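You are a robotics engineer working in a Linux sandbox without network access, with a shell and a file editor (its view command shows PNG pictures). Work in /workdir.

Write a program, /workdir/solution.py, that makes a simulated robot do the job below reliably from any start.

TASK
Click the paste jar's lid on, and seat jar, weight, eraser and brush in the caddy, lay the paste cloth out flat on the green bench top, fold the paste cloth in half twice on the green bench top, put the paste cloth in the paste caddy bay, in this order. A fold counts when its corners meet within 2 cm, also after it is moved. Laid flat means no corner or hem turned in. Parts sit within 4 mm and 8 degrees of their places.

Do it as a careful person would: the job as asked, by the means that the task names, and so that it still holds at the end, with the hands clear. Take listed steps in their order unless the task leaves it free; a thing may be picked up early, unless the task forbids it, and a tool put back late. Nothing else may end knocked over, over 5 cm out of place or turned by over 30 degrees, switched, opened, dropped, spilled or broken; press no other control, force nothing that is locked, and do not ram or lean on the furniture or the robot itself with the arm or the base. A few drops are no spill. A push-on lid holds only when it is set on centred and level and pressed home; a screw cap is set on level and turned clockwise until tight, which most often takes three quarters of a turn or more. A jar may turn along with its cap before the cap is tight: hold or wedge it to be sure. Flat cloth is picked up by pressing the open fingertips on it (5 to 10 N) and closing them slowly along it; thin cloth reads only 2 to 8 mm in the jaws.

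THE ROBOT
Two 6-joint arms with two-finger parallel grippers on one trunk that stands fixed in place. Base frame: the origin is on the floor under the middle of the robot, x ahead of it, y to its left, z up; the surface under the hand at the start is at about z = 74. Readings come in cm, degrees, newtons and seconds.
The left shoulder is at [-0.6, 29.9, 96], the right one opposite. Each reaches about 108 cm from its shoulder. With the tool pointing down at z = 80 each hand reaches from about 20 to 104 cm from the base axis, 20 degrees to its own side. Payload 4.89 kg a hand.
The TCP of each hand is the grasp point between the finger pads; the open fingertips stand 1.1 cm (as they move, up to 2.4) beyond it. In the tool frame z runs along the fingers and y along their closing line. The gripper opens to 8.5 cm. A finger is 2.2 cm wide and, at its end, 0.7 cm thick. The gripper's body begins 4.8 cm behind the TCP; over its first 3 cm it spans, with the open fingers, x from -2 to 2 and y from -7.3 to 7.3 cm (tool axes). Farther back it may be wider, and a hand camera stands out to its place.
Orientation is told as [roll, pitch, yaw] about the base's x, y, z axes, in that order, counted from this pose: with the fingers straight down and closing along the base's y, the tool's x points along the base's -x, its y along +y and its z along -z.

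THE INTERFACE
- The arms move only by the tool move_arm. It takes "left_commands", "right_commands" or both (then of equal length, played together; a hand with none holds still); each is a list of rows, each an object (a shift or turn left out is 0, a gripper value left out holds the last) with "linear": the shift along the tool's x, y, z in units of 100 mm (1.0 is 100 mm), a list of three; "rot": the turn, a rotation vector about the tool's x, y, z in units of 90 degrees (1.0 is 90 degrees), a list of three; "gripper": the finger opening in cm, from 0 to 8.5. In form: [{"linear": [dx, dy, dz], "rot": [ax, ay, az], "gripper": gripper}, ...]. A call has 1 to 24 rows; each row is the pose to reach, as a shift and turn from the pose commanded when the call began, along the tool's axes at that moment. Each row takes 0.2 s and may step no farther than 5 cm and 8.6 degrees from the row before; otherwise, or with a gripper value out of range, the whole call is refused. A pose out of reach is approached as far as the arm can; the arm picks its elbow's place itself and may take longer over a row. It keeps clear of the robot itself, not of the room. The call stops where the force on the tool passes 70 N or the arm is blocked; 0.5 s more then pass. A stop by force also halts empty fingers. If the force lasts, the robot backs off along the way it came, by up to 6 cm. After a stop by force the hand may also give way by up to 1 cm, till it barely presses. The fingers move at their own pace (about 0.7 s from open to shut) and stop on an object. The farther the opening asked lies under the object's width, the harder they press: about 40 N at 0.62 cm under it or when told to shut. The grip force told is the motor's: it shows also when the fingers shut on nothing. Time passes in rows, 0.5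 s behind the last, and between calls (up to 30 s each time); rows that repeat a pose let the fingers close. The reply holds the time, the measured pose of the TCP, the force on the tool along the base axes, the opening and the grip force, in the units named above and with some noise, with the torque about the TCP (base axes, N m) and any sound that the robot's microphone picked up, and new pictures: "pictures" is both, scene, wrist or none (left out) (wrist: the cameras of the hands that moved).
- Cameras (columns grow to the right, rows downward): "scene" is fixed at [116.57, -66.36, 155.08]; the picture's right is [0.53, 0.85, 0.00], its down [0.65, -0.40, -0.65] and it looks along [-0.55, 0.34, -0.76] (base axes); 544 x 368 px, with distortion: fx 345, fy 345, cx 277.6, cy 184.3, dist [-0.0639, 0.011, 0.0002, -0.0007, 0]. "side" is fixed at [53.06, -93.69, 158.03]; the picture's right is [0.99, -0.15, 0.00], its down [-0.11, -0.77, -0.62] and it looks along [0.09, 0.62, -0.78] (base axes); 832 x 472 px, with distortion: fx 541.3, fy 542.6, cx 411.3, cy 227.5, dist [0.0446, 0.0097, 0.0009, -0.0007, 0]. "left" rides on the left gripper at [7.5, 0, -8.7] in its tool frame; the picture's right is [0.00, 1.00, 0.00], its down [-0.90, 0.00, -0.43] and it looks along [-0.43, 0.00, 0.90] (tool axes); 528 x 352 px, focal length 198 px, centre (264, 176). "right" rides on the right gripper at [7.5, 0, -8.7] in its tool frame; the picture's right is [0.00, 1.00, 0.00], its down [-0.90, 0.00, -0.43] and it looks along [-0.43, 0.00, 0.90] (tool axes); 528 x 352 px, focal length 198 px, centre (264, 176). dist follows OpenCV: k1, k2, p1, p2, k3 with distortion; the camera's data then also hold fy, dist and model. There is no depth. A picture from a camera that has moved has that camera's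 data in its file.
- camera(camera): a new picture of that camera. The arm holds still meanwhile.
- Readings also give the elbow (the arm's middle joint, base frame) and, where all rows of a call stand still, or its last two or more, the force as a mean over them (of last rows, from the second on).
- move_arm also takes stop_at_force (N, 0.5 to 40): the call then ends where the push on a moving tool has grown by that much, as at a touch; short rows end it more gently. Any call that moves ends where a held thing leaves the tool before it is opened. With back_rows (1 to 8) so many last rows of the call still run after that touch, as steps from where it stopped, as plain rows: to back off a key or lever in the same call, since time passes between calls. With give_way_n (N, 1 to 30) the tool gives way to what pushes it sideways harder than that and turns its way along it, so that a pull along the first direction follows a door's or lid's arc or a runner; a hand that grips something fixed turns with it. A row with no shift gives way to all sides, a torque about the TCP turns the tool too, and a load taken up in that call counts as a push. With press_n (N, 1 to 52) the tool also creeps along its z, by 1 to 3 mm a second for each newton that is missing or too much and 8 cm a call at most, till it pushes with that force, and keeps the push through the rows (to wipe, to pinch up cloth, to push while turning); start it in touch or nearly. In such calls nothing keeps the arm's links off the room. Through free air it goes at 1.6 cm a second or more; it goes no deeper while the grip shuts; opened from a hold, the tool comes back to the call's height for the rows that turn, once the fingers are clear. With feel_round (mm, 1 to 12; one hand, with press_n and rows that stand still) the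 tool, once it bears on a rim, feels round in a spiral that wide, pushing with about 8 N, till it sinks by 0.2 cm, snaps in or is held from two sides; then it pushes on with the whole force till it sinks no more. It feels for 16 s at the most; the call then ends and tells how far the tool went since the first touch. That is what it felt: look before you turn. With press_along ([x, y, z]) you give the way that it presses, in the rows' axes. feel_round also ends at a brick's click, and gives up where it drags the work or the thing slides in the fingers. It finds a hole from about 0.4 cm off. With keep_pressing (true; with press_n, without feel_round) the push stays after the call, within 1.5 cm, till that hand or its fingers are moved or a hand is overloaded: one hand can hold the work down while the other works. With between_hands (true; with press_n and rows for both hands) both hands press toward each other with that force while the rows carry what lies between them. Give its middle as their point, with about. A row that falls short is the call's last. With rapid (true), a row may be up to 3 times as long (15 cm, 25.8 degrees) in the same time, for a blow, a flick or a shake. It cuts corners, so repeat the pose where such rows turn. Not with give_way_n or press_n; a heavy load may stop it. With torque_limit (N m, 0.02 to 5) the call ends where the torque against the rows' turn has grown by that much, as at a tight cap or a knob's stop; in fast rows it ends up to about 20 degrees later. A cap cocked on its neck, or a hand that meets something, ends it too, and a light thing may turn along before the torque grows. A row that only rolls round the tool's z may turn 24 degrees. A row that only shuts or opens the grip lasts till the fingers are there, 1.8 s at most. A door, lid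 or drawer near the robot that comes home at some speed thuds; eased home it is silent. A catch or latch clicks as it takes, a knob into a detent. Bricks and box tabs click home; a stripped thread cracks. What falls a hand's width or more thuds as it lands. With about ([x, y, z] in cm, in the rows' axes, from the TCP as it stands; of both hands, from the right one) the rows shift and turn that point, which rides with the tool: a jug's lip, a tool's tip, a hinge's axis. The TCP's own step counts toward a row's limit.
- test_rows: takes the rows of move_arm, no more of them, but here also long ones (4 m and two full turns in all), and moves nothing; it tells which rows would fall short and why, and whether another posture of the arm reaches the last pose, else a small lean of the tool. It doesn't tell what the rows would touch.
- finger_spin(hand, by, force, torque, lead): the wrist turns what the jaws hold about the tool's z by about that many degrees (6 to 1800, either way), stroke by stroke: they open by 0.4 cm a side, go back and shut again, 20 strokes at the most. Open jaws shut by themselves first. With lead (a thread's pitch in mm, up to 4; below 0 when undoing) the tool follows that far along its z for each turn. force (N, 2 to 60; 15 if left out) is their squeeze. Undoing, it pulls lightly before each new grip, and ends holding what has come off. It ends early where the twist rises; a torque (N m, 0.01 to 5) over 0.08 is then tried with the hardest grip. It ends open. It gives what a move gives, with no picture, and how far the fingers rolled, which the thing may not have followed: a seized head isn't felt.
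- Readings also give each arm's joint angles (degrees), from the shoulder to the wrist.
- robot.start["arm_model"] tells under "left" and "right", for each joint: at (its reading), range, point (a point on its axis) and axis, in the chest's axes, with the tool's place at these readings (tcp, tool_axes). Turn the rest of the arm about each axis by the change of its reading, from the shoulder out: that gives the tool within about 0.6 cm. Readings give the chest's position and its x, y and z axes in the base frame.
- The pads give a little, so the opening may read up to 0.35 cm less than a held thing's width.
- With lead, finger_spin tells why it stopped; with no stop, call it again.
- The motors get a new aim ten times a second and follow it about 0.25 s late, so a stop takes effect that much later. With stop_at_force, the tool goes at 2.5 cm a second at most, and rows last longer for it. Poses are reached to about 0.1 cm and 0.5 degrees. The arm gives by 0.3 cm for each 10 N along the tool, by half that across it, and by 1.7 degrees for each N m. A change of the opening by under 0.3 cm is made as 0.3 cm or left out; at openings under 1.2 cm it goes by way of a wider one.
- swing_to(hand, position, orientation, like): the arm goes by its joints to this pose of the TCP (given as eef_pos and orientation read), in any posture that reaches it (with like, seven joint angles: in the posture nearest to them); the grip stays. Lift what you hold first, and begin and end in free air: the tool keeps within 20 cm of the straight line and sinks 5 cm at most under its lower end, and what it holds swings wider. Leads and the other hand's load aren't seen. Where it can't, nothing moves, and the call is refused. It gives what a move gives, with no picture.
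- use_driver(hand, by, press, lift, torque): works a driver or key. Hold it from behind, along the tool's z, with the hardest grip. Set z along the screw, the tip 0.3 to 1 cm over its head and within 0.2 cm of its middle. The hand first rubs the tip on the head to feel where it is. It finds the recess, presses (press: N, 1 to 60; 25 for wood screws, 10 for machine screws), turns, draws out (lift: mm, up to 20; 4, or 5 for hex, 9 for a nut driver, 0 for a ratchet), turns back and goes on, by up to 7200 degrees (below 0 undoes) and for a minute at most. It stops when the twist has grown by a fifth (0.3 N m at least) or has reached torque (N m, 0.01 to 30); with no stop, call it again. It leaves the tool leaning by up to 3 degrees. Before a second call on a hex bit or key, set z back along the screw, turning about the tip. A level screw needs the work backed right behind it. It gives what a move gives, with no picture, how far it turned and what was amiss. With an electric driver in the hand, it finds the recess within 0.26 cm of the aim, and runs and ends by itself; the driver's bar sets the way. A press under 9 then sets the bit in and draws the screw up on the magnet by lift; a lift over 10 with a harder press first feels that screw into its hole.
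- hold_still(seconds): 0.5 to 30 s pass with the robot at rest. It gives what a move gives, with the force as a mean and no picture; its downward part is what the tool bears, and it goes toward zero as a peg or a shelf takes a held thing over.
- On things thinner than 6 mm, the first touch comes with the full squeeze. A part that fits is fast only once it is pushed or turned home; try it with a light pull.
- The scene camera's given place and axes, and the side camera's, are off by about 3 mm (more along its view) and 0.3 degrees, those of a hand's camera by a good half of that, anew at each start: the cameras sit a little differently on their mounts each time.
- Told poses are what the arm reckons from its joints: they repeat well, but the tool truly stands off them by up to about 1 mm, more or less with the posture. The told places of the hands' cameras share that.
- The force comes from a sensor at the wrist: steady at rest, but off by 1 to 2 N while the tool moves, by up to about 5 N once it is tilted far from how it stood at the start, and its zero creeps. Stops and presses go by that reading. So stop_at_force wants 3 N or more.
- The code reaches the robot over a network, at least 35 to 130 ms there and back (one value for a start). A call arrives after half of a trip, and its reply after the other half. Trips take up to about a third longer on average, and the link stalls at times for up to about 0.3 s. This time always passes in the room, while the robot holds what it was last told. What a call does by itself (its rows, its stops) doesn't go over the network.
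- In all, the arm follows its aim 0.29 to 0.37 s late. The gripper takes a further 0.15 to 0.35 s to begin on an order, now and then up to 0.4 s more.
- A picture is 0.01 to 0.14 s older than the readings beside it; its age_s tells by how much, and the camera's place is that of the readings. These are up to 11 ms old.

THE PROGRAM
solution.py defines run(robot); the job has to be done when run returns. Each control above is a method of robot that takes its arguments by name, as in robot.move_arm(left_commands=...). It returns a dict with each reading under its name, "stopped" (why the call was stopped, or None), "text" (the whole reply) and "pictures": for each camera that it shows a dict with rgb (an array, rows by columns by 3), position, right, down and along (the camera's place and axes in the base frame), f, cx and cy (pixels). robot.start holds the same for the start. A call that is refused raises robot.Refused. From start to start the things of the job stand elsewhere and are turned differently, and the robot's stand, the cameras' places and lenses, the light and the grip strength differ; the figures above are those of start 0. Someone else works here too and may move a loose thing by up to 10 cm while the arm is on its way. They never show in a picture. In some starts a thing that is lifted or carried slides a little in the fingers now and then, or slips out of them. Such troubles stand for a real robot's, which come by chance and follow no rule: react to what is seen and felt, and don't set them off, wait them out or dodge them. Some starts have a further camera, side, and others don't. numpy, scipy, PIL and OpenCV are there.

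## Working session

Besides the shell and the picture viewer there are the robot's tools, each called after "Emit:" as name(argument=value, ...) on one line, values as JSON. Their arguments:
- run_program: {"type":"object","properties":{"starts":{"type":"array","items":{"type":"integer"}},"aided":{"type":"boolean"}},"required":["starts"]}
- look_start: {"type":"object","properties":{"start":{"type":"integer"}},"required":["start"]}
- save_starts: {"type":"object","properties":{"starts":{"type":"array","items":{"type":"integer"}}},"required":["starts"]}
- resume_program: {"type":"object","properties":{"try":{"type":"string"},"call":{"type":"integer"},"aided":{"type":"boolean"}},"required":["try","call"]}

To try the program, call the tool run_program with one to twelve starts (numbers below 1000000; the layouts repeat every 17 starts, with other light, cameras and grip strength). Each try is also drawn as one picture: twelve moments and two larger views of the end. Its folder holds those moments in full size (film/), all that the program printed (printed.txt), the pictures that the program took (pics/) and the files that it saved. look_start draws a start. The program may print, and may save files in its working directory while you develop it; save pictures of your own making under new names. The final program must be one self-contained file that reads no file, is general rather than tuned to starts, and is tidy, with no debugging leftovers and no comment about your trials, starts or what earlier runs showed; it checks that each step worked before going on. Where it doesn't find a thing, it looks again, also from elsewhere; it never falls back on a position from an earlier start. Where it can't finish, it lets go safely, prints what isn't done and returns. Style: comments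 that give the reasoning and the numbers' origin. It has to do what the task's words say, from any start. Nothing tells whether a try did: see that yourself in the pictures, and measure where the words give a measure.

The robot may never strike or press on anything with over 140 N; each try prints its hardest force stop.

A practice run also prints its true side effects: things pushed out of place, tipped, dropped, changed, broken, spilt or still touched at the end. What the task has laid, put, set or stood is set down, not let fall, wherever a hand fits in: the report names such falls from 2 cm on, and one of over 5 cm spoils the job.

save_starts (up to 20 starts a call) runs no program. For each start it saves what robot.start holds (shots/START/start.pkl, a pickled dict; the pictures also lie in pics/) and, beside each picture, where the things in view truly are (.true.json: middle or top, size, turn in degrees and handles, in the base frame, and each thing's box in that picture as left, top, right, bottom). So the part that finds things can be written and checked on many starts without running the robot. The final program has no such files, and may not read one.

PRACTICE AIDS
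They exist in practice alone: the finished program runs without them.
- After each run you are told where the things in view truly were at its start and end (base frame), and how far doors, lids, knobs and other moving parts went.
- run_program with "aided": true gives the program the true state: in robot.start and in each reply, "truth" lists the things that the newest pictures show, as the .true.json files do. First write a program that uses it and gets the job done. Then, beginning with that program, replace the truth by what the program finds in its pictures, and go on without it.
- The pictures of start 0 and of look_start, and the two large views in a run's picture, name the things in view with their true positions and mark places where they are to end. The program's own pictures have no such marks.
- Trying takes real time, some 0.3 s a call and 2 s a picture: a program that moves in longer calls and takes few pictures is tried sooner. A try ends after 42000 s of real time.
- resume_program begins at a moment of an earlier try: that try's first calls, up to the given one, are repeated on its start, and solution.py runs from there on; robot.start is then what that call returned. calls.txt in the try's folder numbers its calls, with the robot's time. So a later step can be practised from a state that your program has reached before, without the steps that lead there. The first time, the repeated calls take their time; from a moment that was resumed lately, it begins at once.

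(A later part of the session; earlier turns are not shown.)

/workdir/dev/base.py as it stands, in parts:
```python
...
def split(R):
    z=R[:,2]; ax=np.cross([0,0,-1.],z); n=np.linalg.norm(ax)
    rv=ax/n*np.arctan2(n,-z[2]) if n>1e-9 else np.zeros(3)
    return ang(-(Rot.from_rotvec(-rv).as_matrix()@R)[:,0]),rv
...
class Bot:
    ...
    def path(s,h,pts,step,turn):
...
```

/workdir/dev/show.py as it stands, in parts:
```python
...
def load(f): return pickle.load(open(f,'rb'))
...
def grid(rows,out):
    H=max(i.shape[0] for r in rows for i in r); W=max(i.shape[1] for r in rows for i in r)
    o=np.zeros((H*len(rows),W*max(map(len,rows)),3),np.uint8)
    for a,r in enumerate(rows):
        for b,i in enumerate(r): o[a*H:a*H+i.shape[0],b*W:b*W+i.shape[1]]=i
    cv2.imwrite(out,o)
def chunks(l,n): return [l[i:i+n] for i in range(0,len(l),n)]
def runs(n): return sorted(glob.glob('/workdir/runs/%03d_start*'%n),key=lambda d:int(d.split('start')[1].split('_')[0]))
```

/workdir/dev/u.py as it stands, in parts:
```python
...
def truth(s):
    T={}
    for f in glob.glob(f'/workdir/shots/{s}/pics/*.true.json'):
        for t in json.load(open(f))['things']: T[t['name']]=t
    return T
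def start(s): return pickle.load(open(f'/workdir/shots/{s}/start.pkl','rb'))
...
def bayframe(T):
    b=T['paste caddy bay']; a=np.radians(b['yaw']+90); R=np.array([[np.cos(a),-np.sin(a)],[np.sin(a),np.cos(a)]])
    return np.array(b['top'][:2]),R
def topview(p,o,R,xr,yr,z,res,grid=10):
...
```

```bash
cd /workdir; cat dev/base.py; cat dev/u.py; cat dev/show.py; cat dev/mont.py
```

```text
import numpy as np, cv2, time, pickle, os, re, json
from scipy.spatial.transform import Rotation as Rot
R0=np.diag([-1.,1.,-1.])
def rz(a): return Rot.from_euler('z',a,degrees=True).as_matrix()
def ry(a): return Rot.from_euler('y',a,degrees=True).as_matrix()
def rx(a): return Rot.from_euler('x',a,degrees=True).as_matrix()
def wrap(a): return (a+180)%360-180
def ang(v): return float(np.degrees(np.arctan2(v[1],v[0])))
def unit(a): return np.array([np.cos(np.radians(a)),np.sin(np.radians(a))])
def tool(yaw,tilt=0,toward=None):
    R=rz(yaw)@R0
    if tilt:
        t=yaw if toward is None else toward
        R=rz(t)@ry(-tilt)@rz(-t)@R
    return R
def split(R):
    z=R[:,2]; ax=np.cross([0,0,-1.],z); n=np.linalg.norm(ax)
    rv=ax/n*np.arctan2(n,-z[2]) if n>1e-9 else np.zeros(3)
    return ang(-(Rot.from_rotvec(-rv).as_matrix()@R)[:,0]),rv
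def join(yaw,rv): return Rot.from_rotvec(rv).as_matrix()@rz(yaw)@R0
LOG=open('log.txt','w') if '__DEV__' not in globals() else None
def log(*a): print(*a,file=LOG,flush=True)
def project(p,X):
    d=np.asarray(X,float)-p['position']; z=d@p['along']; z=np.where(z>1e-3,z,1e-3); x=d@p['right']/z; y=d@p['down']/z
    if 'dist' in p:
        k1,k2,p1,p2,k3=p['dist']; r=np.minimum(x*x+y*y,4); g=1+k1*r+k2*r*r+k3*r**3
        x,y=x*g+2*p1*x*y+p2*(r+2*x*x),y*g+p1*(r+2*y*y)+2*p2*x*y
    return np.stack([p['f']*x+p['cx'],p.get('fy',p['f'])*y+p['cy']],-1)
class Bot:
    """works in the bay frame"""
    def __init__(s,robot,frame=None):
        s.r=robot; s.last=robot.start; s.truth={}; s.note(robot.start); s.n=0
        if frame is None:
            bay=s.truth['paste caddy bay']; frame=(bay['top'][:2],bay['yaw']+90)
        s.o=np.array(list(frame[0])+[0.]); s.a=frame[1]; s.M=rz(s.a)
        s.base={'left':s.loc([6,42,96]),'right':s.loc([6,-42,96])}
    def loc(s,p): return (np.array(p,float)-s.o)@s.M
    def note(s,o):
        s.last={**s.last,**o}
        for t in o.get('truth') or []: s.truth[t['name']]=t
        return o
    def corners(s): return s.loc(s.truth['paste cloth']['own_corners'])
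    def pose(s,h):
        return s.loc(s.last[h+'_eef_pos']),s.M.T@Rot.from_euler('xyz',s.last[h+'_orientation'],degrees=True).as_matrix()@R0
    def heading(s,h,p,R):
        w=np.array(p)-24.2*R[:,2]-s.base[h]; d=np.hypot(w[0],w[1])
        return ang(w)+np.degrees(np.arcsin(min(1,13.4/d)))*(1 if h=='left' else -1)
    def stretch(s,h,p,R):
        psi=s.heading(h,p,R); r=np.r_[unit(psi),0]; w=np.array(p)-24.2*R[:,2]-s.base[h]
        z=np.array([R[:,2]@r,R[2,2]]); z/=np.linalg.norm(z)
        return np.linalg.norm(np.array([w@r,w[2]])-10*np.array([-z[1],z[0]]))
    def roll(s,h,p,R): return wrap(split(R)[0]-s.heading(h,p,R))
    def path(s,h,pts,step,turn):
        p0,Ra=s.pose(h); out=[]
        for p,R in pts:
            p=p0 if p is None else np.array(p,float); R=Ra if R is None else R
            (y0,t0),(y1,t1)=split(Ra),split(R)
            dy=s.roll(h,p,R)-s.roll(h,p0,Ra)+wrap(s.heading(h,p,R)-s.heading(h,p0,Ra))
            n=max(1,int(np.ceil(max(np.linalg.norm(p-p0)/step,np.hypot(dy,np.degrees(np.linalg.norm(t1-t0)))/turn))))
            out+=[(p0+(p-p0)*k/n,join(y0+dy*k/n,t0+(t1-t0)*k/n)) for k in range(1,n+1)]
            p0,Ra=p,R
        return out
    def rows(s,h,poses,grip=None):
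        p0,Ra=s.pose(h); rows=[]
        for p,R in poses:
            row={'linear':(Ra.T@(p-p0)/10).tolist(),'rot':(Rot.from_matrix(Ra.T@R).as_rotvec()/(np.pi/2)).tolist()}
            if grip is not None: row['gripper']=grip
            rows.append(row)
        return rows
    def go(s,h,p=None,R=None,step=4.,turn=7.,grip=None,via=(),fast=False,**kw):
        if fast: step,turn=10,20; kw['rapid']=True
        poses=s.path(h,list(via)+[(p,R)],step,turn)
        while poses:
            o=s.note(s.r.move_arm(**{h+'_commands':s.rows(h,poses[:24],grip)},**kw)); poses=poses[24:]
            if o['stopped']: log('stopped',o['stopped'][:70]); break
        return o
    def grip(s,h,w,n=1,**kw):
        ws=w if isinstance(w,(list,np.ndarray)) else [w]*n
        return s.note(s.r.move_arm(**{h+'_commands':[{'gripper':float(x)} for x in ws]},**kw))
    def cam(s,c,tag=''):
        p=dict(s.note(s.r.camera(camera=c))['pictures'][c]); p['position']=s.loc(p['position'])
        for k in('right','down','along'): p[k]=np.array(p[k])@s.M
        s.n+=1
        if tag:
            p['truth']=json.loads(json.dumps(s.truth)); p['frame']=(s.o,s.a)
            if 'paste cloth' in s.truth: p['corners']=s.corners(); p['open']=s.truth['paste cloth']['lies_open']
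            pickle.dump(p,open('p%03d_%s.pkl'%(s.n,tag),'wb'))
        return p
    def st(s,h,tag=''):
        l=s.last; p,R=s.pose(h); log(tag,'t',l['time'],h,p.round(2),round(split(R)[0]),'F',l[h+'_contact_force'],'w',l[h+'_grip_width'],l[h+'_gripper_force'])
    def cl(s,tag=''):
        log(tag,'cloth',s.corners().round(1).tolist(),s.truth['paste cloth']['lies_open'],s.truth['paste cloth']['top_z'])
    def pick_yaw(s,h,p,closing):
        psi=s.heading(h,p,R0); return psi+(closing-90-psi+90)%180-90
    def pinch(s,h,p,closing,w,force=8,yaw=None):
        yaw=s.pick_yaw(h,p,closing) if yaw is None else yaw; R=tool(yaw); q=s.pose(h)[0]
        s.go(h,[p[0],p[1],p[2]+3.6],R,grip=w,via=[([p[0],p[1],max(p[2]+8,min(q[2],86))],R)],fast=True)
        s.go(h,[p[0],p[1],74],R,step=1,stop_at_force=4)
        s.grip(h,[0,0],press_n=force); s.st(h,'pinch w%.1f cl%.0f'%(w,closing))
        return s.last[h+'_grip_width']>0.08
    def look(s,h,c,tag,z=102):
        psi=s.heading(h,[c[0],c[1],z],R0); q=s.pose(h)[0]; R=tool(psi); p=np.r_[np.array(c[:2])+2*unit(psi),z]
        s.go(h,p,R,via=[([q[0],q[1],max(q[2],84)],None)],grip=8.5,fast=True); s.cam(h,tag); s.cl(tag)
def startno():
    m=re.search(r'start(\d+)',os.getcwd()); return int(m.group(1)) if m else None
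TIP=lambda w: np.interp(w,[0,3,5,7,8.5],[2.4,2.35,2.15,1.7,1.1])
def slide(b,h,p,yaw,w,moves,force=4,z=74.2):
    R=tool(yaw); q=b.pose(h)[0]
    b.go(h,[p[0],p[1],z+TIP(w)+1.2],R,grip=w,via=[([p[0],p[1],max(81,min(q[2],86))],R)],fast=True)
    b.go(h,[p[0],p[1],73],R,step=1,stop_at_force=3); b.st(h,'touch'); zz=b.pose(h)[0][2]
    pts=[(np.r_[m[0],m[1],zz],tool(m[2])) for m in moves]
    b.go(h,*pts[-1],via=pts[:-1],step=1.5,turn=5,press_n=force); b.st(h,'slid')
def sqfit(c,skip=None):
    idx=[i for i in range(4) if i!=skip]
    best=None
    for sg in(1,-1):
        T=np.array([unit(sg*90*i)*17.68 for i in range(4)]); A=T[idx]-T[idx].mean(0); B=c[idx,:2]-c[idx,:2].mean(0)
        a=np.degrees(np.arctan2((A[:,0]*B[:,1]-A[:,1]*B[:,0]).sum(),(A*B).sum())); Rm=rz(a)[:2,:2]
        m=c[idx,:2].mean(0)-Rm@T[idx].mean(0); Q=T@Rm.T+m; e=np.linalg.norm(Q-c[:,:2],axis=1)
        if best is None or e[idx].max()<best[0]: best=(e[idx].max(),m,a,Q,e)
    return best
def shove(b,h,m,to,turn,tag=None,at=None):
    at=m if at is None else at
    psi=b.heading(h,np.r_[at,76],R0); y=psi-turn/2
    end=to+rz(turn)[:2,:2]@(at-m)
    slide(b,h,at,y,8.5,[(*((at+end)/2),y+turn/2),(*end,y+turn)])
    if tag: b.look(h,to,tag)
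def fold(b,h,p0,p1,across,hgt,tilt,w,tag,z=74.2,over=0):
    d=p1-p0; D=np.linalg.norm(d); u=d/D; a=ang(u); cl=a if across else a+90
    for k in range(3):
        if b.pinch(h,np.r_[p0+u*.3*k,z],cl,w+.4*k): break
        b.go(h,np.r_[p0,80],grip=w)
    yaw=split(b.pose(h)[1])[0]; pts=[]
    for t in np.linspace(0,1,15)[1:]:
        s=(1-np.cos(np.pi*t))/2; R=tool(yaw,tilt*s,a+180)
        tip=np.r_[p0+u*(D+over)*s,74.3+hgt*np.sin(np.pi*t)+s*(z-74+.7+1.1*np.sin(np.radians(tilt)))]
        pts.append((tip-2.4*R[:,2],R))
    b.go(h,*pts[-1],via=pts[:-1],step=3); b.cam(h,tag+'held'); b.cl(tag+'held')
    b.grip(h,2.5,2); p,R=b.pose(h); b.go(h,p-4*R[:,2]+[0,0,1],R)
import json,glob,pickle,numpy as np,cv2
def truth(s):
    T={}
    for f in glob.glob(f'/workdir/shots/{s}/pics/*.true.json'):
        for t in json.load(open(f))['things']: T[t['name']]=t
    return T
def start(s): return pickle.load(open(f'/workdir/shots/{s}/start.pkl','rb'))
def loadpic(path):
    p=json.load(open(path[:-4]+'.json')); p={k:(np.array(v) if isinstance(v,list) else v) for k,v in p.items()}
    p['rgb']=cv2.imread(path)[:,:,::-1].copy(); return p
def project(p,X):
    d=np.asarray(X,float)-p['position']; z=d@p['along']; z=np.where(z>1e-3,z,1e-3); x=d@p['right']/z; y=d@p['down']/z
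    if 'dist' in p:
        k1,k2,p1,p2,k3=p['dist']; r=np.minimum(x*x+y*y,4); g=1+k1*r+k2*r*r+k3*r**3
        x,y=x*g+2*p1*x*y+p2*(r+2*x*x),y*g+p1*(r+2*y*y)+2*p2*x*y
    return np.stack([p['f']*x+p['cx'],p.get('fy',p['f'])*y+p['cy']],-1)
def bayframe(T):
    b=T['paste caddy bay']; a=np.radians(b['yaw']+90); R=np.array([[np.cos(a),-np.sin(a)],[np.sin(a),np.cos(a)]])
    return np.array(b['top'][:2]),R
def topview(p,o,R,xr,yr,z,res,grid=10):
    xs=np.arange(xr[1],xr[0],-1/res); ys=np.arange(yr[1],yr[0],-1/res)
    X,Y=np.meshgrid(xs,ys,indexing='ij'); P=np.stack([X,Y],-1)@R.T+o
    uv=project(p,np.concatenate([P,np.full(X.shape+(1,),z)],-1)).astype(np.float32)
    im=cv2.remap(p['rgb'][:,:,::-1].copy(),uv[...,0]-.5,uv[...,1]-.5,cv2.INTER_CUBIC)
    if grid:
        for x in np.arange(np.ceil(xr[0]/grid)*grid,xr[1],grid):
            r=int(round((xr[1]-x)*res)); cv2.putText(im,'%g'%x,(0,r),0,.4,(0,0,255),1)
            for y in np.arange(np.ceil(yr[0]/grid)*grid,yr[1],grid):
                c=int(round((yr[1]-y)*res)); cv2.drawMarker(im,(c,r),(0,0,255),cv2.MARKER_CROSS,5)
        for y in np.arange(np.ceil(yr[0]/grid)*grid,yr[1],grid):
            c=int(round((yr[1]-y)*res)); cv2.putText(im,'%g'%y,(c,12),0,.4,(0,0,255),1)
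    return im
import sys,glob,pickle,os,numpy as np,cv2
sys.path.insert(0,'/workdir/dev')
from u import *
def load(f): return pickle.load(open(f,'rb'))
def tv(f,half=19,res=7,z=74.2,centre=None,marks=True):
    p=load(f); c=p['corners'].mean(0) if centre is None else centre
    xr=(c[0]-half,c[0]+half); yr=(c[1]-half,c[1]+half)
    im=topview(p,np.zeros(2),np.eye(2),xr,yr,z,res,grid=0)
    if marks and 'corners' in p:
        for i,q in enumerate(p['corners']):
            q=p['position']+(q-p['position'])*(z-p['position'][2])/(q[2]-p['position'][2])
            pt=(int((yr[1]-q[1])*res),int((xr[1]-q[0])*res)); cv2.circle(im,pt,2,(0,0,255),-1); cv2.putText(im,str(i),(pt[0]+3,pt[1]),0,.35,(0,0,255),1)
    lab=os.path.basename(os.path.dirname(f)).split('start')[1]+' '+os.path.basename(f)[5:-4]+' %s'%p.get('open','')
    cv2.putText(im,lab,(3,12),0,.4,(0,0,0),3); cv2.putText(im,lab,(3,12),0,.4,(255,255,255),1)
    return im
def grid(rows,out):
    H=max(i.shape[0] for r in rows for i in r); W=max(i.shape[1] for r in rows for i in r)
    o=np.zeros((H*len(rows),W*max(map(len,rows)),3),np.uint8)
    for a,r in enumerate(rows):
        for b,i in enumerate(r): o[a*H:a*H+i.shape[0],b*W:b*W+i.shape[1]]=i
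    cv2.imwrite(out,o)
def chunks(l,n): return [l[i:i+n] for i in range(0,len(l),n)]
def runs(n): return sorted(glob.glob('/workdir/runs/%03d_start*'%n),key=lambda d:int(d.split('start')[1].split('_')[0]))
import cv2,numpy as np,sys,glob
def mont(files,out,cols,w=None,labels=None):
    ims=[]
    for i,f in enumerate(files):
        im=cv2.imread(f) if isinstance(f,str) else f
        if im is None: continue
        if w: im=cv2.resize(im,(w,int(im.shape[0]*w/im.shape[1])),interpolation=cv2.INTER_AREA if w<im.shape[1] else cv2.INTER_CUBIC)
        im=im.copy()
        lab=labels[i] if labels else (f[-28:] if isinstance(f,str) else '')
        cv2.putText(im,lab,(4,14),0,0.45,(0,0,0),3);cv2.putText(im,lab,(4,14),0,0.45,(255,255,255),1)
        ims.append(im)
    H=max(i.shape[0] for i in ims);W=max(i.shape[1] for i in ims)
    rows=(len(ims)+cols-1)//cols
    o=np.zeros((rows*H,cols*W,3),np.uint8)
    for k,i in enumerate(ims):
        o[k//cols*H:k//cols*H+i.shape[0],k%cols*W:k%cols*W+i.shape[1]]=i
    cv2.imwrite(out,o)
if __name__=='__main__':
    mont(sys.argv[4:],sys.argv[1],int(sys.argv[2]),int(sys.argv[3]) or None)
```

View /workdir/start0/pics/000_scene.png

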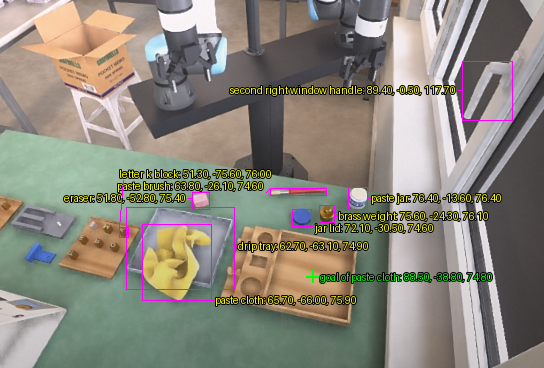

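```bash
cd /workdir; cat dev/e1.py; python3 -c "
import sys; sys.path.insert(0,'dev')
from u import *
T=truth(0)
for k,t in T.items(): print(k,{a:b for a,b in t.items() if a not in('box','name')})
"; ls runs/002_start0/pics
```

```text
VAR=[('D',1.0,0,2),('D',1.6,0,2),('D',2.2,0,2),('D',1.0,0,3),('D',1.6,0,3),('D',2.3,0,3),
     ('E',1.0,.6,2),('E',1.6,.6,2),('E',2.1,.6,3),('E',1.0,1.2,2),('E',1.6,1.2,2),('E',2.1,1.2,3),
     ('X',1.2,0,2),('X',2.0,0,2),('X',2.0,0,3),('E',1.2,1.2,3),('D',0.5,0,3),('E',.5,1.0,3)]
def spot(b,i,v):
    c=b.corners(); a=ang(c[3]-c[i]); bb=ang(c[1]-c[i]); dg=ang(c[2-i]-c[i]); sg=np.sign(wrap(a-dg)); a=dg+sg*45; bb=dg-sg*45
    if v[0]=='E': return c[i][:2]+v[1]*unit(a)+v[2]*unit(bb),a,bb
    return c[i][:2]+v[1]*unit(dg),dg+(90 if v[0]=='X' else 0),bb
def rel(b,h,i):
    p,R=b.pose(h); return ((b.corners()[i]-p)@R-[0,0,2.4]).round(1)
def run(robot):
    b=Bot(robot); t0=time.time(); h='right'; k=[4,21,55,72,89,106,123,140,174,191,208,225].index(startno())
    c=b.corners(); p=c[1]+[2.0,2.6,0]
    for w in(2.5,3.5,4.5):
        if b.pinch(h,p,52,w,yaw=-38): break
        b.go(h,p+[0,0,7],grip=w)
    R=tool(-125)
    b.go(h,[-39,-100,112],R,via=[([p[0],p[1],112],None),([-17,-95,112],R)],step=4.8)
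    b.go(h,[-7,-93,77.5],via=[([-39,-100,79],None),([-30,-98,78],None)],step=3)
    b.grip(h,3,2); b.look(h,b.corners().mean(0),'laid')
    for n,i in enumerate((0,2)):
      for j in range(3):
        v=VAR[(k*6+n*3+j+(k//3)*1)%18]
        g,cl,fd=spot(b,i,v); ok=b.pinch(h,np.r_[g,74.2],cl,v[3],force=7); p,R=b.pose(h)
        b.go(h,p+[*(unit(fd)*.5),3],step=1.5); b.cam(h,'%s_%.1f_%.1f_%d'%v)
        log('TRIAL',v,ok,b.last[h+'_grip_width'],rel(b,h,i),round(b.corners()[i][2]-74,1))
        if j<2 or not ok:
            b.go(h,p,step=1.5); b.grip(h,v[3]+1,2,press_n=3); b.go(h,p+[0,0,3])
        else:
            yaw=split(R)[0]; pts=[]; tilt=[30,55][k%2]
            for t in np.linspace(0,1,8)[2:]:
                s=(1-np.cos(np.pi*t))/2; R=tool(yaw,tilt*s,fd+180); pts.append((np.r_[g+unit(fd)*13*s,74.3+5.5*np.sin(np.pi*t)+s*1.3]-2.4*R[:,2],R))
            b.go(h,*pts[-1],via=pts[:-1],step=3); b.grip(h,2.5,2); p,R=b.pose(h); b.go(h,p-4*R[:,2]+[0,0,1],R)
            b.look(h,g+unit(fd)*8,'flap%d_%s_%.1f_%.1f_%d'%(tilt,*v),z=88)
    print(time.time()-t0)
paste jar {'centre': [76.4, -13.6, 76.4], 'size': [5.0, 5.0, 4.8], 'yaw': 132.0, 'tilt': 0, 'foot_top_z': [74.0, 78.8]}
brass weight {'centre': [75.6, -24.3, 76.1], 'size': [4.0, 4.0, 4.3], 'yaw': -46.0, 'tilt': 0, 'foot_top_z': [74.0, 78.3]}
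eraser {'centre': [51.8, -52.8, 75.4], 'size': [4.0, 3.0, 2.8], 'yaw': -99.0, 'tilt': 0, 'foot_top_z': [74.0, 76.8]}
paste brush {'centre': [63.8, -26.1, 74.6], 'size': [1.5, 17.0, 1.3], 'yaw': 152.0, 'tilt': 0, 'foot_top_z': [74.0, 75.3]}
jar lid {'centre': [72.1, -30.5, 74.6], 'size': [5.2, 5.2, 1.2], 'yaw': 140.0, 'tilt': 0, 'foot_top_z': [74.0, 75.2]}
paste cloth {'centre': [65.7, -66.0, 75.9], 'corners': [[54.5, -67.3, 74.5], [67.4, -74.9, 75.6], [76.8, -70.0, 75.4], [65.2, -55.9, 74.5]], 'top_z': 79.1, 'own_corners': [[66.5, -56.8, 74.5], [54.5, -67.3, 74.5], [59.5, -71.2, 76.0], [73.5, -69.7, 74.1]], 'lies_open': 0.38}
green bench top {'top': [59.4, -79.2, 74.0], 'size': [142.0, 78.0], 'yaw': -135.0}
paste caddy bay {'top': [88.5, -38.8, 74.8], 'size': [19.6, 20.0], 'yaw': -135.0}
second right window handle {'centre': [89.4, -0.5, 117.7], 'handles': [[88.9, -1.0, 113.8]], 'moves': 'turns', 'axis': [-0.71, -0.71, 0.0], 'pivot': [91.8, 1.9, 121.8], 'now': 0.0, 'shut_open': [0.0, 90.0]}
drip tray {'centre': [62.7, -63.1, 74.9], 'size': [22.6, 20.0, 1.8], 'yaw': -133.0, 'tilt': 0, 'foot_top_z': [74.0, 75.8]}
letter k block {'centre': [51.3, -75.6, 76.0], 'size': [1.3, 1.7, 2.3], 'yaw': -135.0, 'tilt': 0, 'foot_top_z': [74.8, 77.1]}
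000_left.json
000_left.png
000_right.json
000_right.png
000_scene.json
000_scene.png
000_side.json
000_side.png
002_right.json
002_right.png
004_right.json
004_right.png
007_right.json
007_right.png
009_right.json
009_right.png
012_right.json
012_right.png
014_right.json
014_right.png
016_right.json
016_right.png
019_right.json
019_right.png
021_right.json
021_right.png
022_scene.json
022_scene.png
024_right.json
024_right.png
025_scene.json
025_scene.png
027_right.json
027_right.png
028_scene.json
028_scene.png
029_side.json
029_side.png
```

```bash
cd /workdir; python3 -c "
import sys; sys.path.insert(0,'dev')
from show import *
fs=[f for d in runs(7) for f in sorted(glob.glob(d+'/p*flap*.pkl'))]
print(fs)
ims=[]
for f in fs[:6]:
    p=load(f); im=p['rgb'][:,:,::-1].copy(); cv2.putText(im,f[-32:],(3,12),0,.4,(0,0,255),1); ims.append(im)
grid(chunks(ims,3),'dev/m1.png')
"
```

```text
['/workdir/runs/007_start21/p005_flap55_E_2.1_0.6_3.pkl', '/workdir/runs/007_start55/p005_flap30_X_2.0_0.0_3.pkl', '/workdir/runs/007_start72/p008_flap55_E_1.0_0.6_2.pkl', '/workdir/runs/007_start89/p008_flap30_X_1.2_0.0_2.pkl', '/workdir/runs/007_start106/p005_flap55_E_1.2_1.2_3.pkl', '/workdir/runs/007_start140/p008_flap55_X_2.0_0.0_2.pkl', '/workdir/runs/007_start174/p005_flap30_D_0.5_0.0_3.pkl']
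```

View /workdir/dev/m1.png

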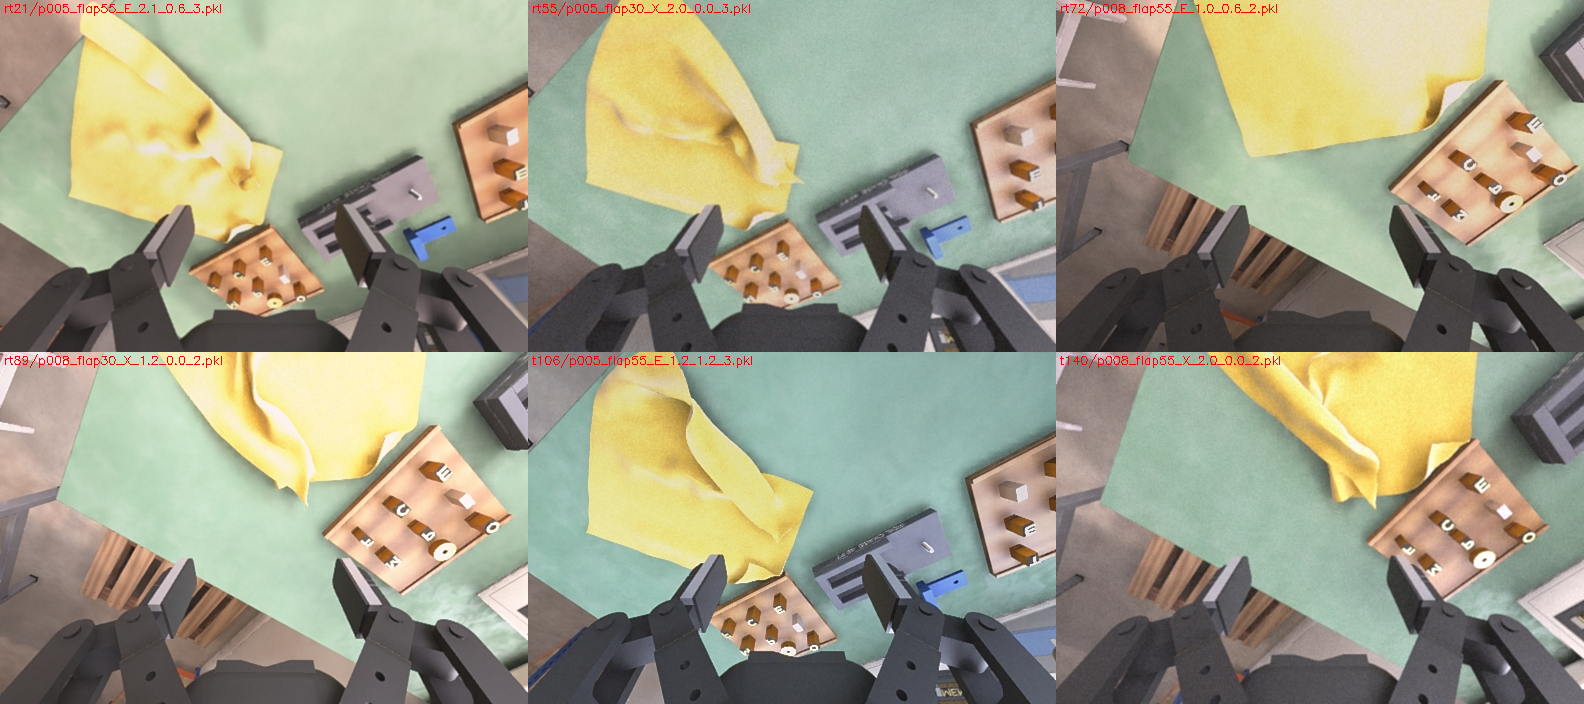

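```bash
cd /workdir
python3 -c "
import sys; sys.path.insert(0,'dev')
from u import *
for s in range(17):
    T=truth(s); o,R=bayframe(T); f=lambda p:((np.array(p[:2])-o)@R).round(0)
    c=T['paste cloth']; t=T['drip tray']
    print(s,'L',f([6,42]),'R',f([6,-42]),'tray',f(t['centre']),round((t['yaw']-T['paste caddy bay']['yaw']+90)%180-90),'cloth',[list(f(q).astype(int).tolist())+[round(q[2]-74,1)] for q in c['own_corners']])
s=start(0); import pprint; print(s['arm_model']['right'])
"
```

```text
0 L [-115.   -1.] R [-56. -61.] tray [ -1. -35.] 2 cloth [[-3, -28, 0.5], [-4, -44, 0.5], [2, -43, 2.0], [11, -32, 0.1]]Traceback (most recent call last):
  File "<string>", line 6, in <module>
    c=T['paste cloth']; t=T['drip tray']
                          ~^^^^^^^^^^^^^
KeyError: 'drip tray'
```

```bash
cd /workdir; python3 -c "
import sys; sys.path.insert(0,'dev')
from show import *
ims=[]
for s in range(17):
    T=truth(s); o,R=bayframe(T); S=start(s)
    n='side' if 'side' in S['pictures'] else 'scene'
    p={k:(np.array(v) if isinstance(v,list) else v) for k,v in S['pictures'][n].items()}
    im=topview(p,o,R,(-16,18),(-53,-19),75,7,grid=0)
    for i,q in enumerate(T['paste cloth']['own_corners']):
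        q=np.array(q); q=p['position']+(q-p['position'])*(75-p['position'][2])/(q[2]-p['position'][2]); q=(q[:2]-o)@R
        cv2.putText(im,str(i),(int((-19-q[1])*7)-3,int((18-q[0])*7)+3),0,.4,(0,0,255),1)
    cv2.putText(im,'%d %s'%(s,n),(3,12),0,.4,(0,0,0),1); ims.append(im)
grid(chunks(ims,6),'dev/m1.png')
"
```

```text
(no output)
```

View /workdir/dev/m1.png

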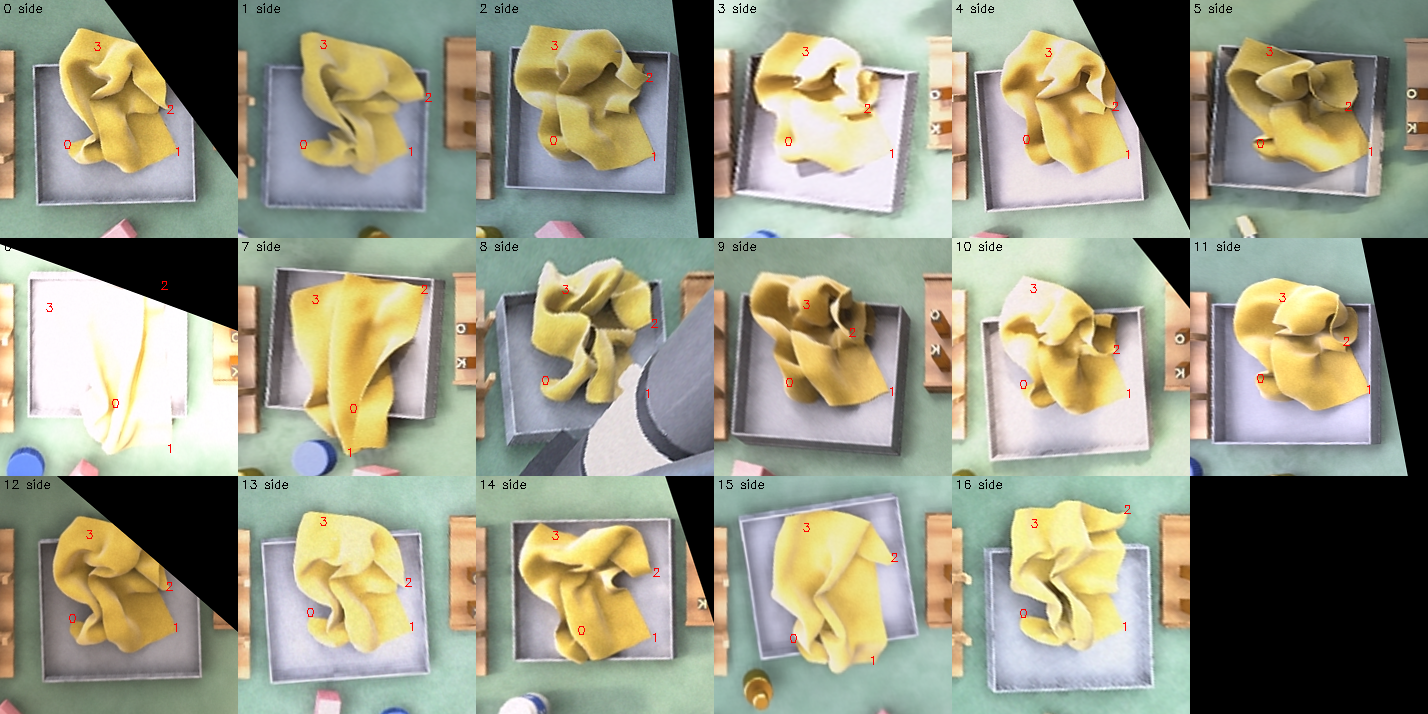

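```bash
cd /workdir; python3 -c "
import sys; sys.path.insert(0,'dev')
from u import *
for s in range(17):
    T=truth(s); o,R=bayframe(T); f=lambda p:((np.array(p[:2])-o)@R).round(0)
    c=T['paste cloth']; t=T.get('drip tray'); S=start(s)
    print(s,'L',f([6,42]),'R',f([6,-42]),'tray',t and f(t['centre']),t and round((t['yaw']-T['paste caddy bay']['yaw']+90)%180-90),'c1',f(c['own_corners'][1]),'hands',f(S['left_eef_pos']),S['left_eef_pos'][2],f(S['right_eef_pos']),S['right_eef_pos'][2],list(S['pictures']).count('side'))
s=start(0); print(s['arm_model']['right'])
"
```

```text
0 L [-115.   -1.] R [-56. -61.] tray [ -1. -35.] 2 c1 [ -4. -44.] hands [-50.   4.] 100.2 [-31. -39.] 105.79 1
1 L [-84.   2.] R [-84. -82.] tray None None c1 [ -4. -44.] hands [-35.   8.] 98.78 [-34. -44.] 105.76 1
2 L [-84.   2.] R [-84. -82.] tray None None c1 [ -4. -44.] hands [-36.   7.] 99.55 [-36. -54.] 102.13 1
3 L [-84.   2.] R [-84. -82.] tray None None c1 [ -4. -44.] hands [-25.  -3.] 108.31 [-30. -57.] 100.66 1
4 L [-115.  -11.] R [-56. -71.] tray [ -1. -34.] 4 c1 [ -4. -44.] hands [-50.  -6.] 102.53 [-21. -56.] 98.05 1
5 L [-115.   -1.] R [-56. -61.] tray [  1. -34.] -4 c1 [ -4. -44.] hands [-48.   2.] 102.73 [-30. -48.] 100.22 1
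6 L [-115.  -11.] R [-56. -71.] tray [  2. -34.] 0 c1 [-13. -43.] hands [-49.  -7.] 101.53 [-22. -53.] 104.76 1
7 L [-115.  -16.] R [-56. -76.] tray [  2. -35.] -4 c1 [-12. -38.] hands [-45. -17.] 102.96 [-24. -52.] 102.31 1
8 L [-115.  -11.] R [-56. -71.] tray [ -0. -35.] 5 c1 [ -4. -44.] hands [-50.  -6.] 101.84 [-18. -47.] 100.59 1
9 L [-115.   -6.] R [-56. -66.] tray [ -2. -35.] -4 c1 [ -4. -44.] hands [-48.  -2.] 102.9 [-11. -52.] 105.68 1
10 L [-84.  -8.] R [-84. -92.] tray None None c1 [ -5. -44.] hands [-41.   5.] 106.39 [-34. -56.] 103.62 1
11 L [-89.  -3.] R [-89. -87.] tray None None c1 [ -4. -44.] hands [-34.   2.] 104.89 [-39. -50.] 104.92 1
12 L [-115.   -1.] R [-56. -61.] tray [ -1. -36.] 2 c1 [ -4. -44.] hands [-50.   4.] 99.82 [-17. -37.] 106.29 1
13 L [-115.  -11.] R [-56. -71.] tray None None c1 [ -4. -44.] hands [-48.  -8.] 107.56 [-25. -58.] 99.41 1
14 L [-115.   -1.] R [-56. -61.] tray None None c1 [ -5. -44.] hands [-44.  10.] 100.6 [-29. -40.] 108.18 1
15 L [-84.   2.] R [-84. -82.] tray None None c1 [ -9. -42.] hands [-35.   3.] 106.59 [-34. -45.] 105.94 1
16 L [-115.  -11.] R [-56. -71.] tray [ -2. -36.] 2 c1 [ -4. -44.] hands [-46. -10.] 108.66 [-30. -49.] 99.66 1
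{'at': [-27.96, -25.69, 0.0, 121.99, 96.28, 90.01, -27.96], 'range': [[-170.0, 170.0], [-95.0, 112.0], [0.0, 0.0], [2.0, 164.0], [-66.0, 273.0], [-170.0, 170.0], [-175.0, 175.0]], 'point': [[6.0, -42.0, 0.0], [12.47, -29.81, 0.0], [12.47, -29.81, 0.0], [-9.95, -32.74, 38.3], [24.47, -51.01, 34.0], [30.42, -39.8, 34.0], [39.25, -44.48, 23.99]], 'axis': [[0.0, 0.0, 1.0], [0.4689, 0.8832, 0.0], [0.0, 0.0, 0.0], [0.4689, 0.8832, 0.0], [-0.4689, -0.8832, 0.0], [-0.8832, 0.4689, 0.0005], [-0.0005, 0.0001, -1.0]], 'slides': [False, False, False, False, False, False, False], 'tcp': [39.24, -44.48, 9.79], 'tool_axes': [[-1.0, 0.0, 0.0005], [0.0, 1.0, 0.0001], [-0.0005, 0.0001, -1.0]]}
```

```bash
mkdir -p /workdir/dev/src; cd /workdir/dev/src; cat > a_geom.py <<'E'
import cv2
import numpy as np
from scipy import ndimage
from scipy.optimize import least_squares
from scipy.spatial.transform import Rotation

# ---------------------------------------------------------------- geometry

DOWN = np.diag([-1.0, 1.0, -1.0])   # tool axes at orientation [0, 0, 0], from the interface


def wrap(a, period=360):
    return (a + period / 2) % period - period / 2


def bearing(v):
    return float(np.degrees(np.arctan2(v[1], v[0])))


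def unit(a):
    return np.array([np.cos(np.radians(a)), np.sin(np.radians(a))])


def norm(v):
    return float(np.linalg.norm(v))


def at(xy, z):
    return np.array([xy[0], xy[1], z], float)


def spin(a):
    return Rotation.from_euler("z", a, degrees=True).as_matrix()


def turned(xy, a):
    return np.asarray(xy, float) @ spin(a)[:2, :2].T


def tool(yaw, lean=(0.0, 0.0)):
    """Tool axes. The jaws close along yaw + 90 and the camera sits at yaw + 180; lean is a
    level vector, in degrees, that tells where the fingers point off the vertical."""
    tip = Rotation.from_rotvec([lean[1], -lean[0], 0.0], degrees=True).as_matrix()
    return tip @ spin(yaw) @ DOWN


def yaw_and_lean(axes):
    z = axes[:, 2]
    off = norm(z[:2])
    lean = z[:2] / max(off, 1e-9) * np.degrees(np.arctan2(off, -z[2]))
    return bearing((axes @ tool(0, lean).T @ tool(0, lean) @ np.eye(3))[:, 0]) if False else \
        bearing(-((tool(0, lean) @ DOWN).T @ axes)[:, 0]), lean


def tip_length(opening):
    """How far the fingertips stand beyond the TCP: the jaws swing on links (felt on the bench)."""
    return float(np.interp(opening, [0, 3, 5, 7, 8.5], [2.4, 2.35, 2.15, 1.7, 1.1]))
E
python3 - <<'E'
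import re
s=open('/workdir/dev/src/a_geom.py').read()
s=s.replace("""    return bearing((axes @ tool(0, lean).T @ tool(0, lean) @ np.eye(3))[:, 0]) if False else \\
        bearing(-((tool(0, lean) @ DOWN).T @ axes)[:, 0]), lean""","""    upright = (tool(0, lean) @ DOWN).T @ axes
    return bearing(-upright[:, 0]), lean""")
open('/workdir/dev/src/a_geom.py','w').write(s)
E
cat > b_rig.py <<'E'


# ---------------------------------------------------------------- the arms

class Trouble(Exception):
    """A step that could not be done; the message says which."""


class Rig:
    """The robot, commanded by absolute poses (TCP, tool axes) in a frame of the caller's choice."""

    # Lengths from robot.start["arm_model"]: TCP to wrist, the wrist's two offsets, and the
    # 81.7 cm of upper arm plus forearm, less a margin that keeps the elbow from locking.
    HAND, SIDE_OFFSET, WRIST_OFFSET, SPAN = 24.2, 13.4, 10.0, 80.3

    def __init__(self, robot):
        self.robot = robot
        self.last = dict(robot.start)
        self.origin, self.axes = np.zeros(3), np.eye(3)

    def local(self, point):
        return (np.asarray(point, float) - self.origin) @ self.axes

    def shoulder(self, hand):
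        in_chest = np.array(self.robot.start["arm_model"][hand]["point"][0])
        return self.local(self.robot.start["chest position"] + in_chest @ self.robot.start["chest axes"])

    def pose(self, hand):
        turn = Rotation.from_euler("xyz", self.last[hand + "_orientation"], degrees=True)
        return self.local(self.last[hand + "_eef_pos"]), self.axes.T @ turn.as_matrix() @ DOWN

    def width(self, hand):
        return self.last[hand + "_grip_width"]

    def call(self, control, **arguments):
        reply = getattr(self.robot, control)(**arguments)
        self.last.update(reply)
        return reply

    # -- reach

    def heading(self, hand, point, axes=DOWN):
        """Bearing of the arm's plane, which passes the wrist on the outer side."""
        wrist = point - self.HAND * axes[:, 2] - self.shoulder(hand)
        aside = np.degrees(np.arcsin(min(1.0, self.SIDE_OFFSET / norm(wrist[:2]))))
        return bearing(wrist) + (aside if hand == "left" else -aside)

    def stretch(self, hand, point, axes):
        """The distance that upper arm and forearm must span for this pose."""
        plane = np.array([at(unit(self.heading(hand, point, axes)), 0), [0, 0, 1]])
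        wrist = plane @ (point - self.HAND * axes[:, 2] - self.shoulder(hand))
        z = plane @ axes[:, 2]
        return norm(wrist - self.WRIST_OFFSET * np.array([-z[1], z[0]]) / norm(z))

    def outward(self, hand, point):
        return bearing(np.asarray(point)[:2] - self.shoulder(hand)[:2])

    def least_lean(self, hand, points, yaw, toward=None):
        """The smallest lean toward this bearing that brings all points within reach."""
        points = np.atleast_2d(points)
        way = unit(self.outward(hand, points.mean(0)) if toward is None else toward)
        for size in range(0, 60, 2):
            if all(self.stretch(hand, p, tool(yaw, size * way)) < self.SPAN for p in points):
                break
        return size * way

    def reaching(self, hand, point, yaw, toward=None):
        point = np.asarray(point, float)
        return point, tool(yaw, self.least_lean(hand, point, yaw, toward))

    def facing(self, hand, point, line):
        """Of the two yaws along this line, the one with the camera on the robot's side."""
        ahead = self.heading(hand, at(point, 80))
        return ahead + wrap(line - ahead, 180)

    # -- motion

    def _yaw_change(self, hand, start, end):
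        """The last joint stops at 175 degrees from the arm's heading, so go round the other way."""
        headings = [self.heading(hand, *pose) for pose in (start, end)]
        rolls = [wrap(yaw_and_lean(pose[1])[0] - h) for pose, h in zip((start, end), headings)]
        return rolls[1] - rolls[0] + wrap(headings[1] - headings[0])

    def _sample(self, paths, step, turn):
        """Cuts the hands' ways into equally many poses, no farther apart than step and turn."""
        now = {hand: self.pose(hand) for hand in paths}
        poses = {hand: [] for hand in paths}
        for goals in zip(*paths.values()):
            legs, count = {}, 1
            for hand, (point, axes) in zip(paths, goals):
                start = now[hand]
                now[hand] = end = (np.asarray(point, float), start[1] if axes is None else axes)
                (yaw, lean), (_, end_lean) = yaw_and_lean(start[1]), yaw_and_lean(end[1])
                swing = self._yaw_change(hand, start, end)
                legs[hand] = start[0], end[0] - start[0], yaw, swing, lean, end_lean - lean
                need = max(norm(end[0] - start[0]) / step, (abs(swing) + norm(end_lean - lean)) / turn)
                count = max(count, int(np.ceil(need)))
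            for hand, (p, shift, yaw, swing, lean, tip) in legs.items():
                poses[hand] += [(p + s * shift, tool(yaw + s * swing, lean + s * tip))
                                for s in np.arange(1, count + 1) / count]
        return poses

    def move(self, paths, step=4.5, turn=8.0, grip=None, fast=False, **options):
        """Moves each hand of paths through its list of (point, axes or None to keep them)."""
        if fast:
            step, turn, options["rapid"] = 10.0, 22.0, True
        poses = self._sample(paths, step, turn)
        for first in range(0, len(next(iter(poses.values()))), 24):
            for hand in paths:
                here, frame = self.pose(hand)
                options[hand + "_commands"] = [
                    {"linear": ((point - here) @ frame / 10).tolist(),
                     "rot": (Rotation.from_matrix(frame.T @ axes).as_rotvec(degrees=True) / 90).tolist(),
                     **({} if grip is None else {"gripper": float(grip)})}
                    for point, axes in poses[hand][first:first + 24]]
            reply = self.call("move_arm", **options)
            if reply["stopped"]:
                break
        return reply

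    def go(self, hand, *path, **options):
        return self.move({hand: path}, **options)

    def shift(self, hand, by, **options):
        return self.go(hand, (self.pose(hand)[0] + by, None), **options)

    def grip(self, hands, opening, **options):
        """Two rows that stand still, so that the fingers arrive."""
        for hand in [hands] if isinstance(hands, str) else hands:
            options[hand + "_commands"] = [{"gripper": float(opening)}] * 2
        return self.call("move_arm", **options)

    def travel(self, hand, point, axes, clear, **options):
        """Goes up to the height clear, across, and down to the pose."""
        here, now = self.pose(hand)
        path = [(at(here, clear), now)] if here[2] < clear - 0.5 else []
        if point[2] < clear - 0.5:
            path.append((at(point, clear), axes))
        return self.go(hand, *path, (point, axes), **options)

    def plumb(self, hand):
        """Straight down, in the tool's axes."""
        return (-self.pose(hand)[1][2]).tolist()

    def picture(self, camera):
        shot = dict(self.call("camera", camera=camera)["pictures"][camera])
        shot["position"] = self.local(shot["position"])
        for axis in ("right", "down", "along"):
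            shot[axis] = np.asarray(shot[axis]) @ self.axes
        return shot
E
cat > x_dev.py <<'E'


import os,re,pickle,json,time
LOG=open('log.txt','w') if '__DEV__' not in globals() else None
def log(*a): print(*a,file=LOG,flush=True)
def startno():
    m=re.search(r'start(\d+)',os.getcwd()); return int(m.group(1)) if m else None
class Dev(Rig):
    def __init__(s,robot):
        super().__init__(robot); s.truth={}; s.n=0; s.tr(robot.start)
        bay=s.truth['paste caddy bay']; s.origin=at(bay['top'],0); s.axes=spin(bay['yaw']+90)
    def tr(s,o):
        for t in o.get('truth') or []: s.truth[t['name']]=t
    def call(s,c,**a):
        o=super().call(c,**a); s.tr(o)
        if o.get('stopped') and 'stop_at_force' not in a: log('  STOP',o['time'],o['stopped'][:150])
        if 'short' in o.get('text',''): log('  SHORT',o['time'],[l for l in o['text'].split('\n') if 'short' in l][0][:200])
        return o
    def corners(s): return s.local(s.truth['paste cloth']['own_corners'])
    def cam(s,c,tag):
        p=s.picture(c); s.n+=1; p['truth']=json.loads(json.dumps(s.truth)); p['frame']=(s.origin,bearing(s.axes[:,0]))
        if 'paste cloth' in s.truth: p['corners']=s.corners(); p['open']=s.truth['paste cloth']['lies_open']
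        pickle.dump(p,open('p%03d_%s.pkl'%(s.n,tag),'wb')); return p
    def st(s,h,tag=''):
        l=s.last; p,R=s.pose(h); y,le=yaw_and_lean(R); log(tag,'t',l['time'],h,p.round(2),round(y),le.round(),'F',l[h+'_contact_force'],'w',l[h+'_grip_width'])
    def cl(s,tag=''):
        log(tag,'t',s.last['time'],'cloth',(s.corners()-[0,0,74]).round(1).tolist(),s.truth['paste cloth']['lies_open'],s.truth['paste cloth']['top_z'])
    def look(s,h,c,tag,z=102):
        psi=s.heading(h,at(c,z)); p=at(np.array(c[:2])+2*unit(psi),z)
        for k in range(30):
            if s.stretch(h,p,tool(psi))<79: break
            p=p-at(unit(s.outward(h,p)),0)
        s.travel(h,p,tool(psi),86,grip=8.5,fast=True); s.cam(h,tag); s.cl(tag)
    def park(s,h):
        b=s.shoulder(h); p=at(b[:2]+52*unit(s.outward(h,[-20,-50])+(25 if h=='left' else -25)),100)
        s.travel(h,p,tool(s.heading(h,p)),90,fast=True)
def sqfit(c,skip=None):
    idx=[i for i in range(4) if i!=skip]
    best=None
    for sg in(1,-1):
        T=np.array([unit(sg*90*i)*17.68 for i in range(4)]); A=T[idx]-T[idx].mean(0); B=c[idx,:2]-c[idx,:2].mean(0)
        a=np.degrees(np.arctan2((A[:,0]*B[:,1]-A[:,1]*B[:,0]).sum(),(A*B).sum()))
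        m=c[idx,:2].mean(0)-turned(T[idx].mean(0),a); Q=turned(T,a)+m; e=np.linalg.norm(Q-c[:,:2],axis=1)
        if best is None or e[idx].max()<best[0]: best=(e[idx].max(),m,a,Q,e)
    return best
def tippose(tip,R,w=0):
    """TCP for a fingertip whose lowest edge is at tip[2]"""
    return tip-tip_length(w)*R[:,2]+[0,0,1.1*abs(R[2,0])],R
def pinch(b,h,g,yaw,w,z=74.2,force=7,toward=None):
    R=b.reaching(h,at(g,z+2.4),yaw,(yaw if abs(wrap(yaw-b.outward(h,g)))<90 else yaw+180) if toward is None else toward)[1]
    b.travel(h,*tippose(at(g,z+1.0),R,w),z+8,grip=w,fast=True)
    b.shift(h,[0,0,-4],step=1,stop_at_force=4)
    b.grip(h,0,press_n=force,press_along=b.plumb(h)); b.st(h,'pinch w%.1f'%w)
    return b.width(h)>0.08
def shove(b,h,m,to,turn,force=4):
    psi=b.heading(h,at(m,76)); y=psi-turn/2
    b.travel(h,at(m,76.4),tool(y),81,grip=8.5,fast=True)
    b.shift(h,[0,0,-3],step=1,stop_at_force=3); z=b.pose(h)[0][2]
    b.go(h,(at(to,z),tool(y+turn)),step=1.5,turn=5,press_n=force)
E
cd /workdir; python3 -c "
__DEV__=1
exec(open('dev/src/a_geom.py').read()+open('dev/src/b_rig.py').read())
R=tool(40,[10,-20]); print(yaw_and_lean(R),R[:,2])
import sys; sys.path.insert(0,'dev')
import u
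class F: start=u.start(0)
r=Rig(F); print(r.shoulder('left'),r.heading('right',r.pose('right')[0]),r.stretch('right',*r.pose('right')), F.start.keys())
"
```

```text
(39.99999999999999, array([ 10., -20.])) [ 0.17013606 -0.34027212 -0.92480733]
[ 6.01 42.   95.99] -27.98743074511059 39.712915396433296 dict_keys(['stopped', 'text', 'time', 'left_eef_pos', 'left_orientation', 'left_contact_force', 'left_torque', 'left_grip_width', 'left_gripper_force', 'left_joint angles', 'left_elbow', 'right_eef_pos', 'right_orientation', 'right_contact_force', 'right_torque', 'right_grip_width', 'right_gripper_force', 'right_joint angles', 'right_elbow', 'chest position', 'chest axes', 'pictures', 'arm_model'])
```

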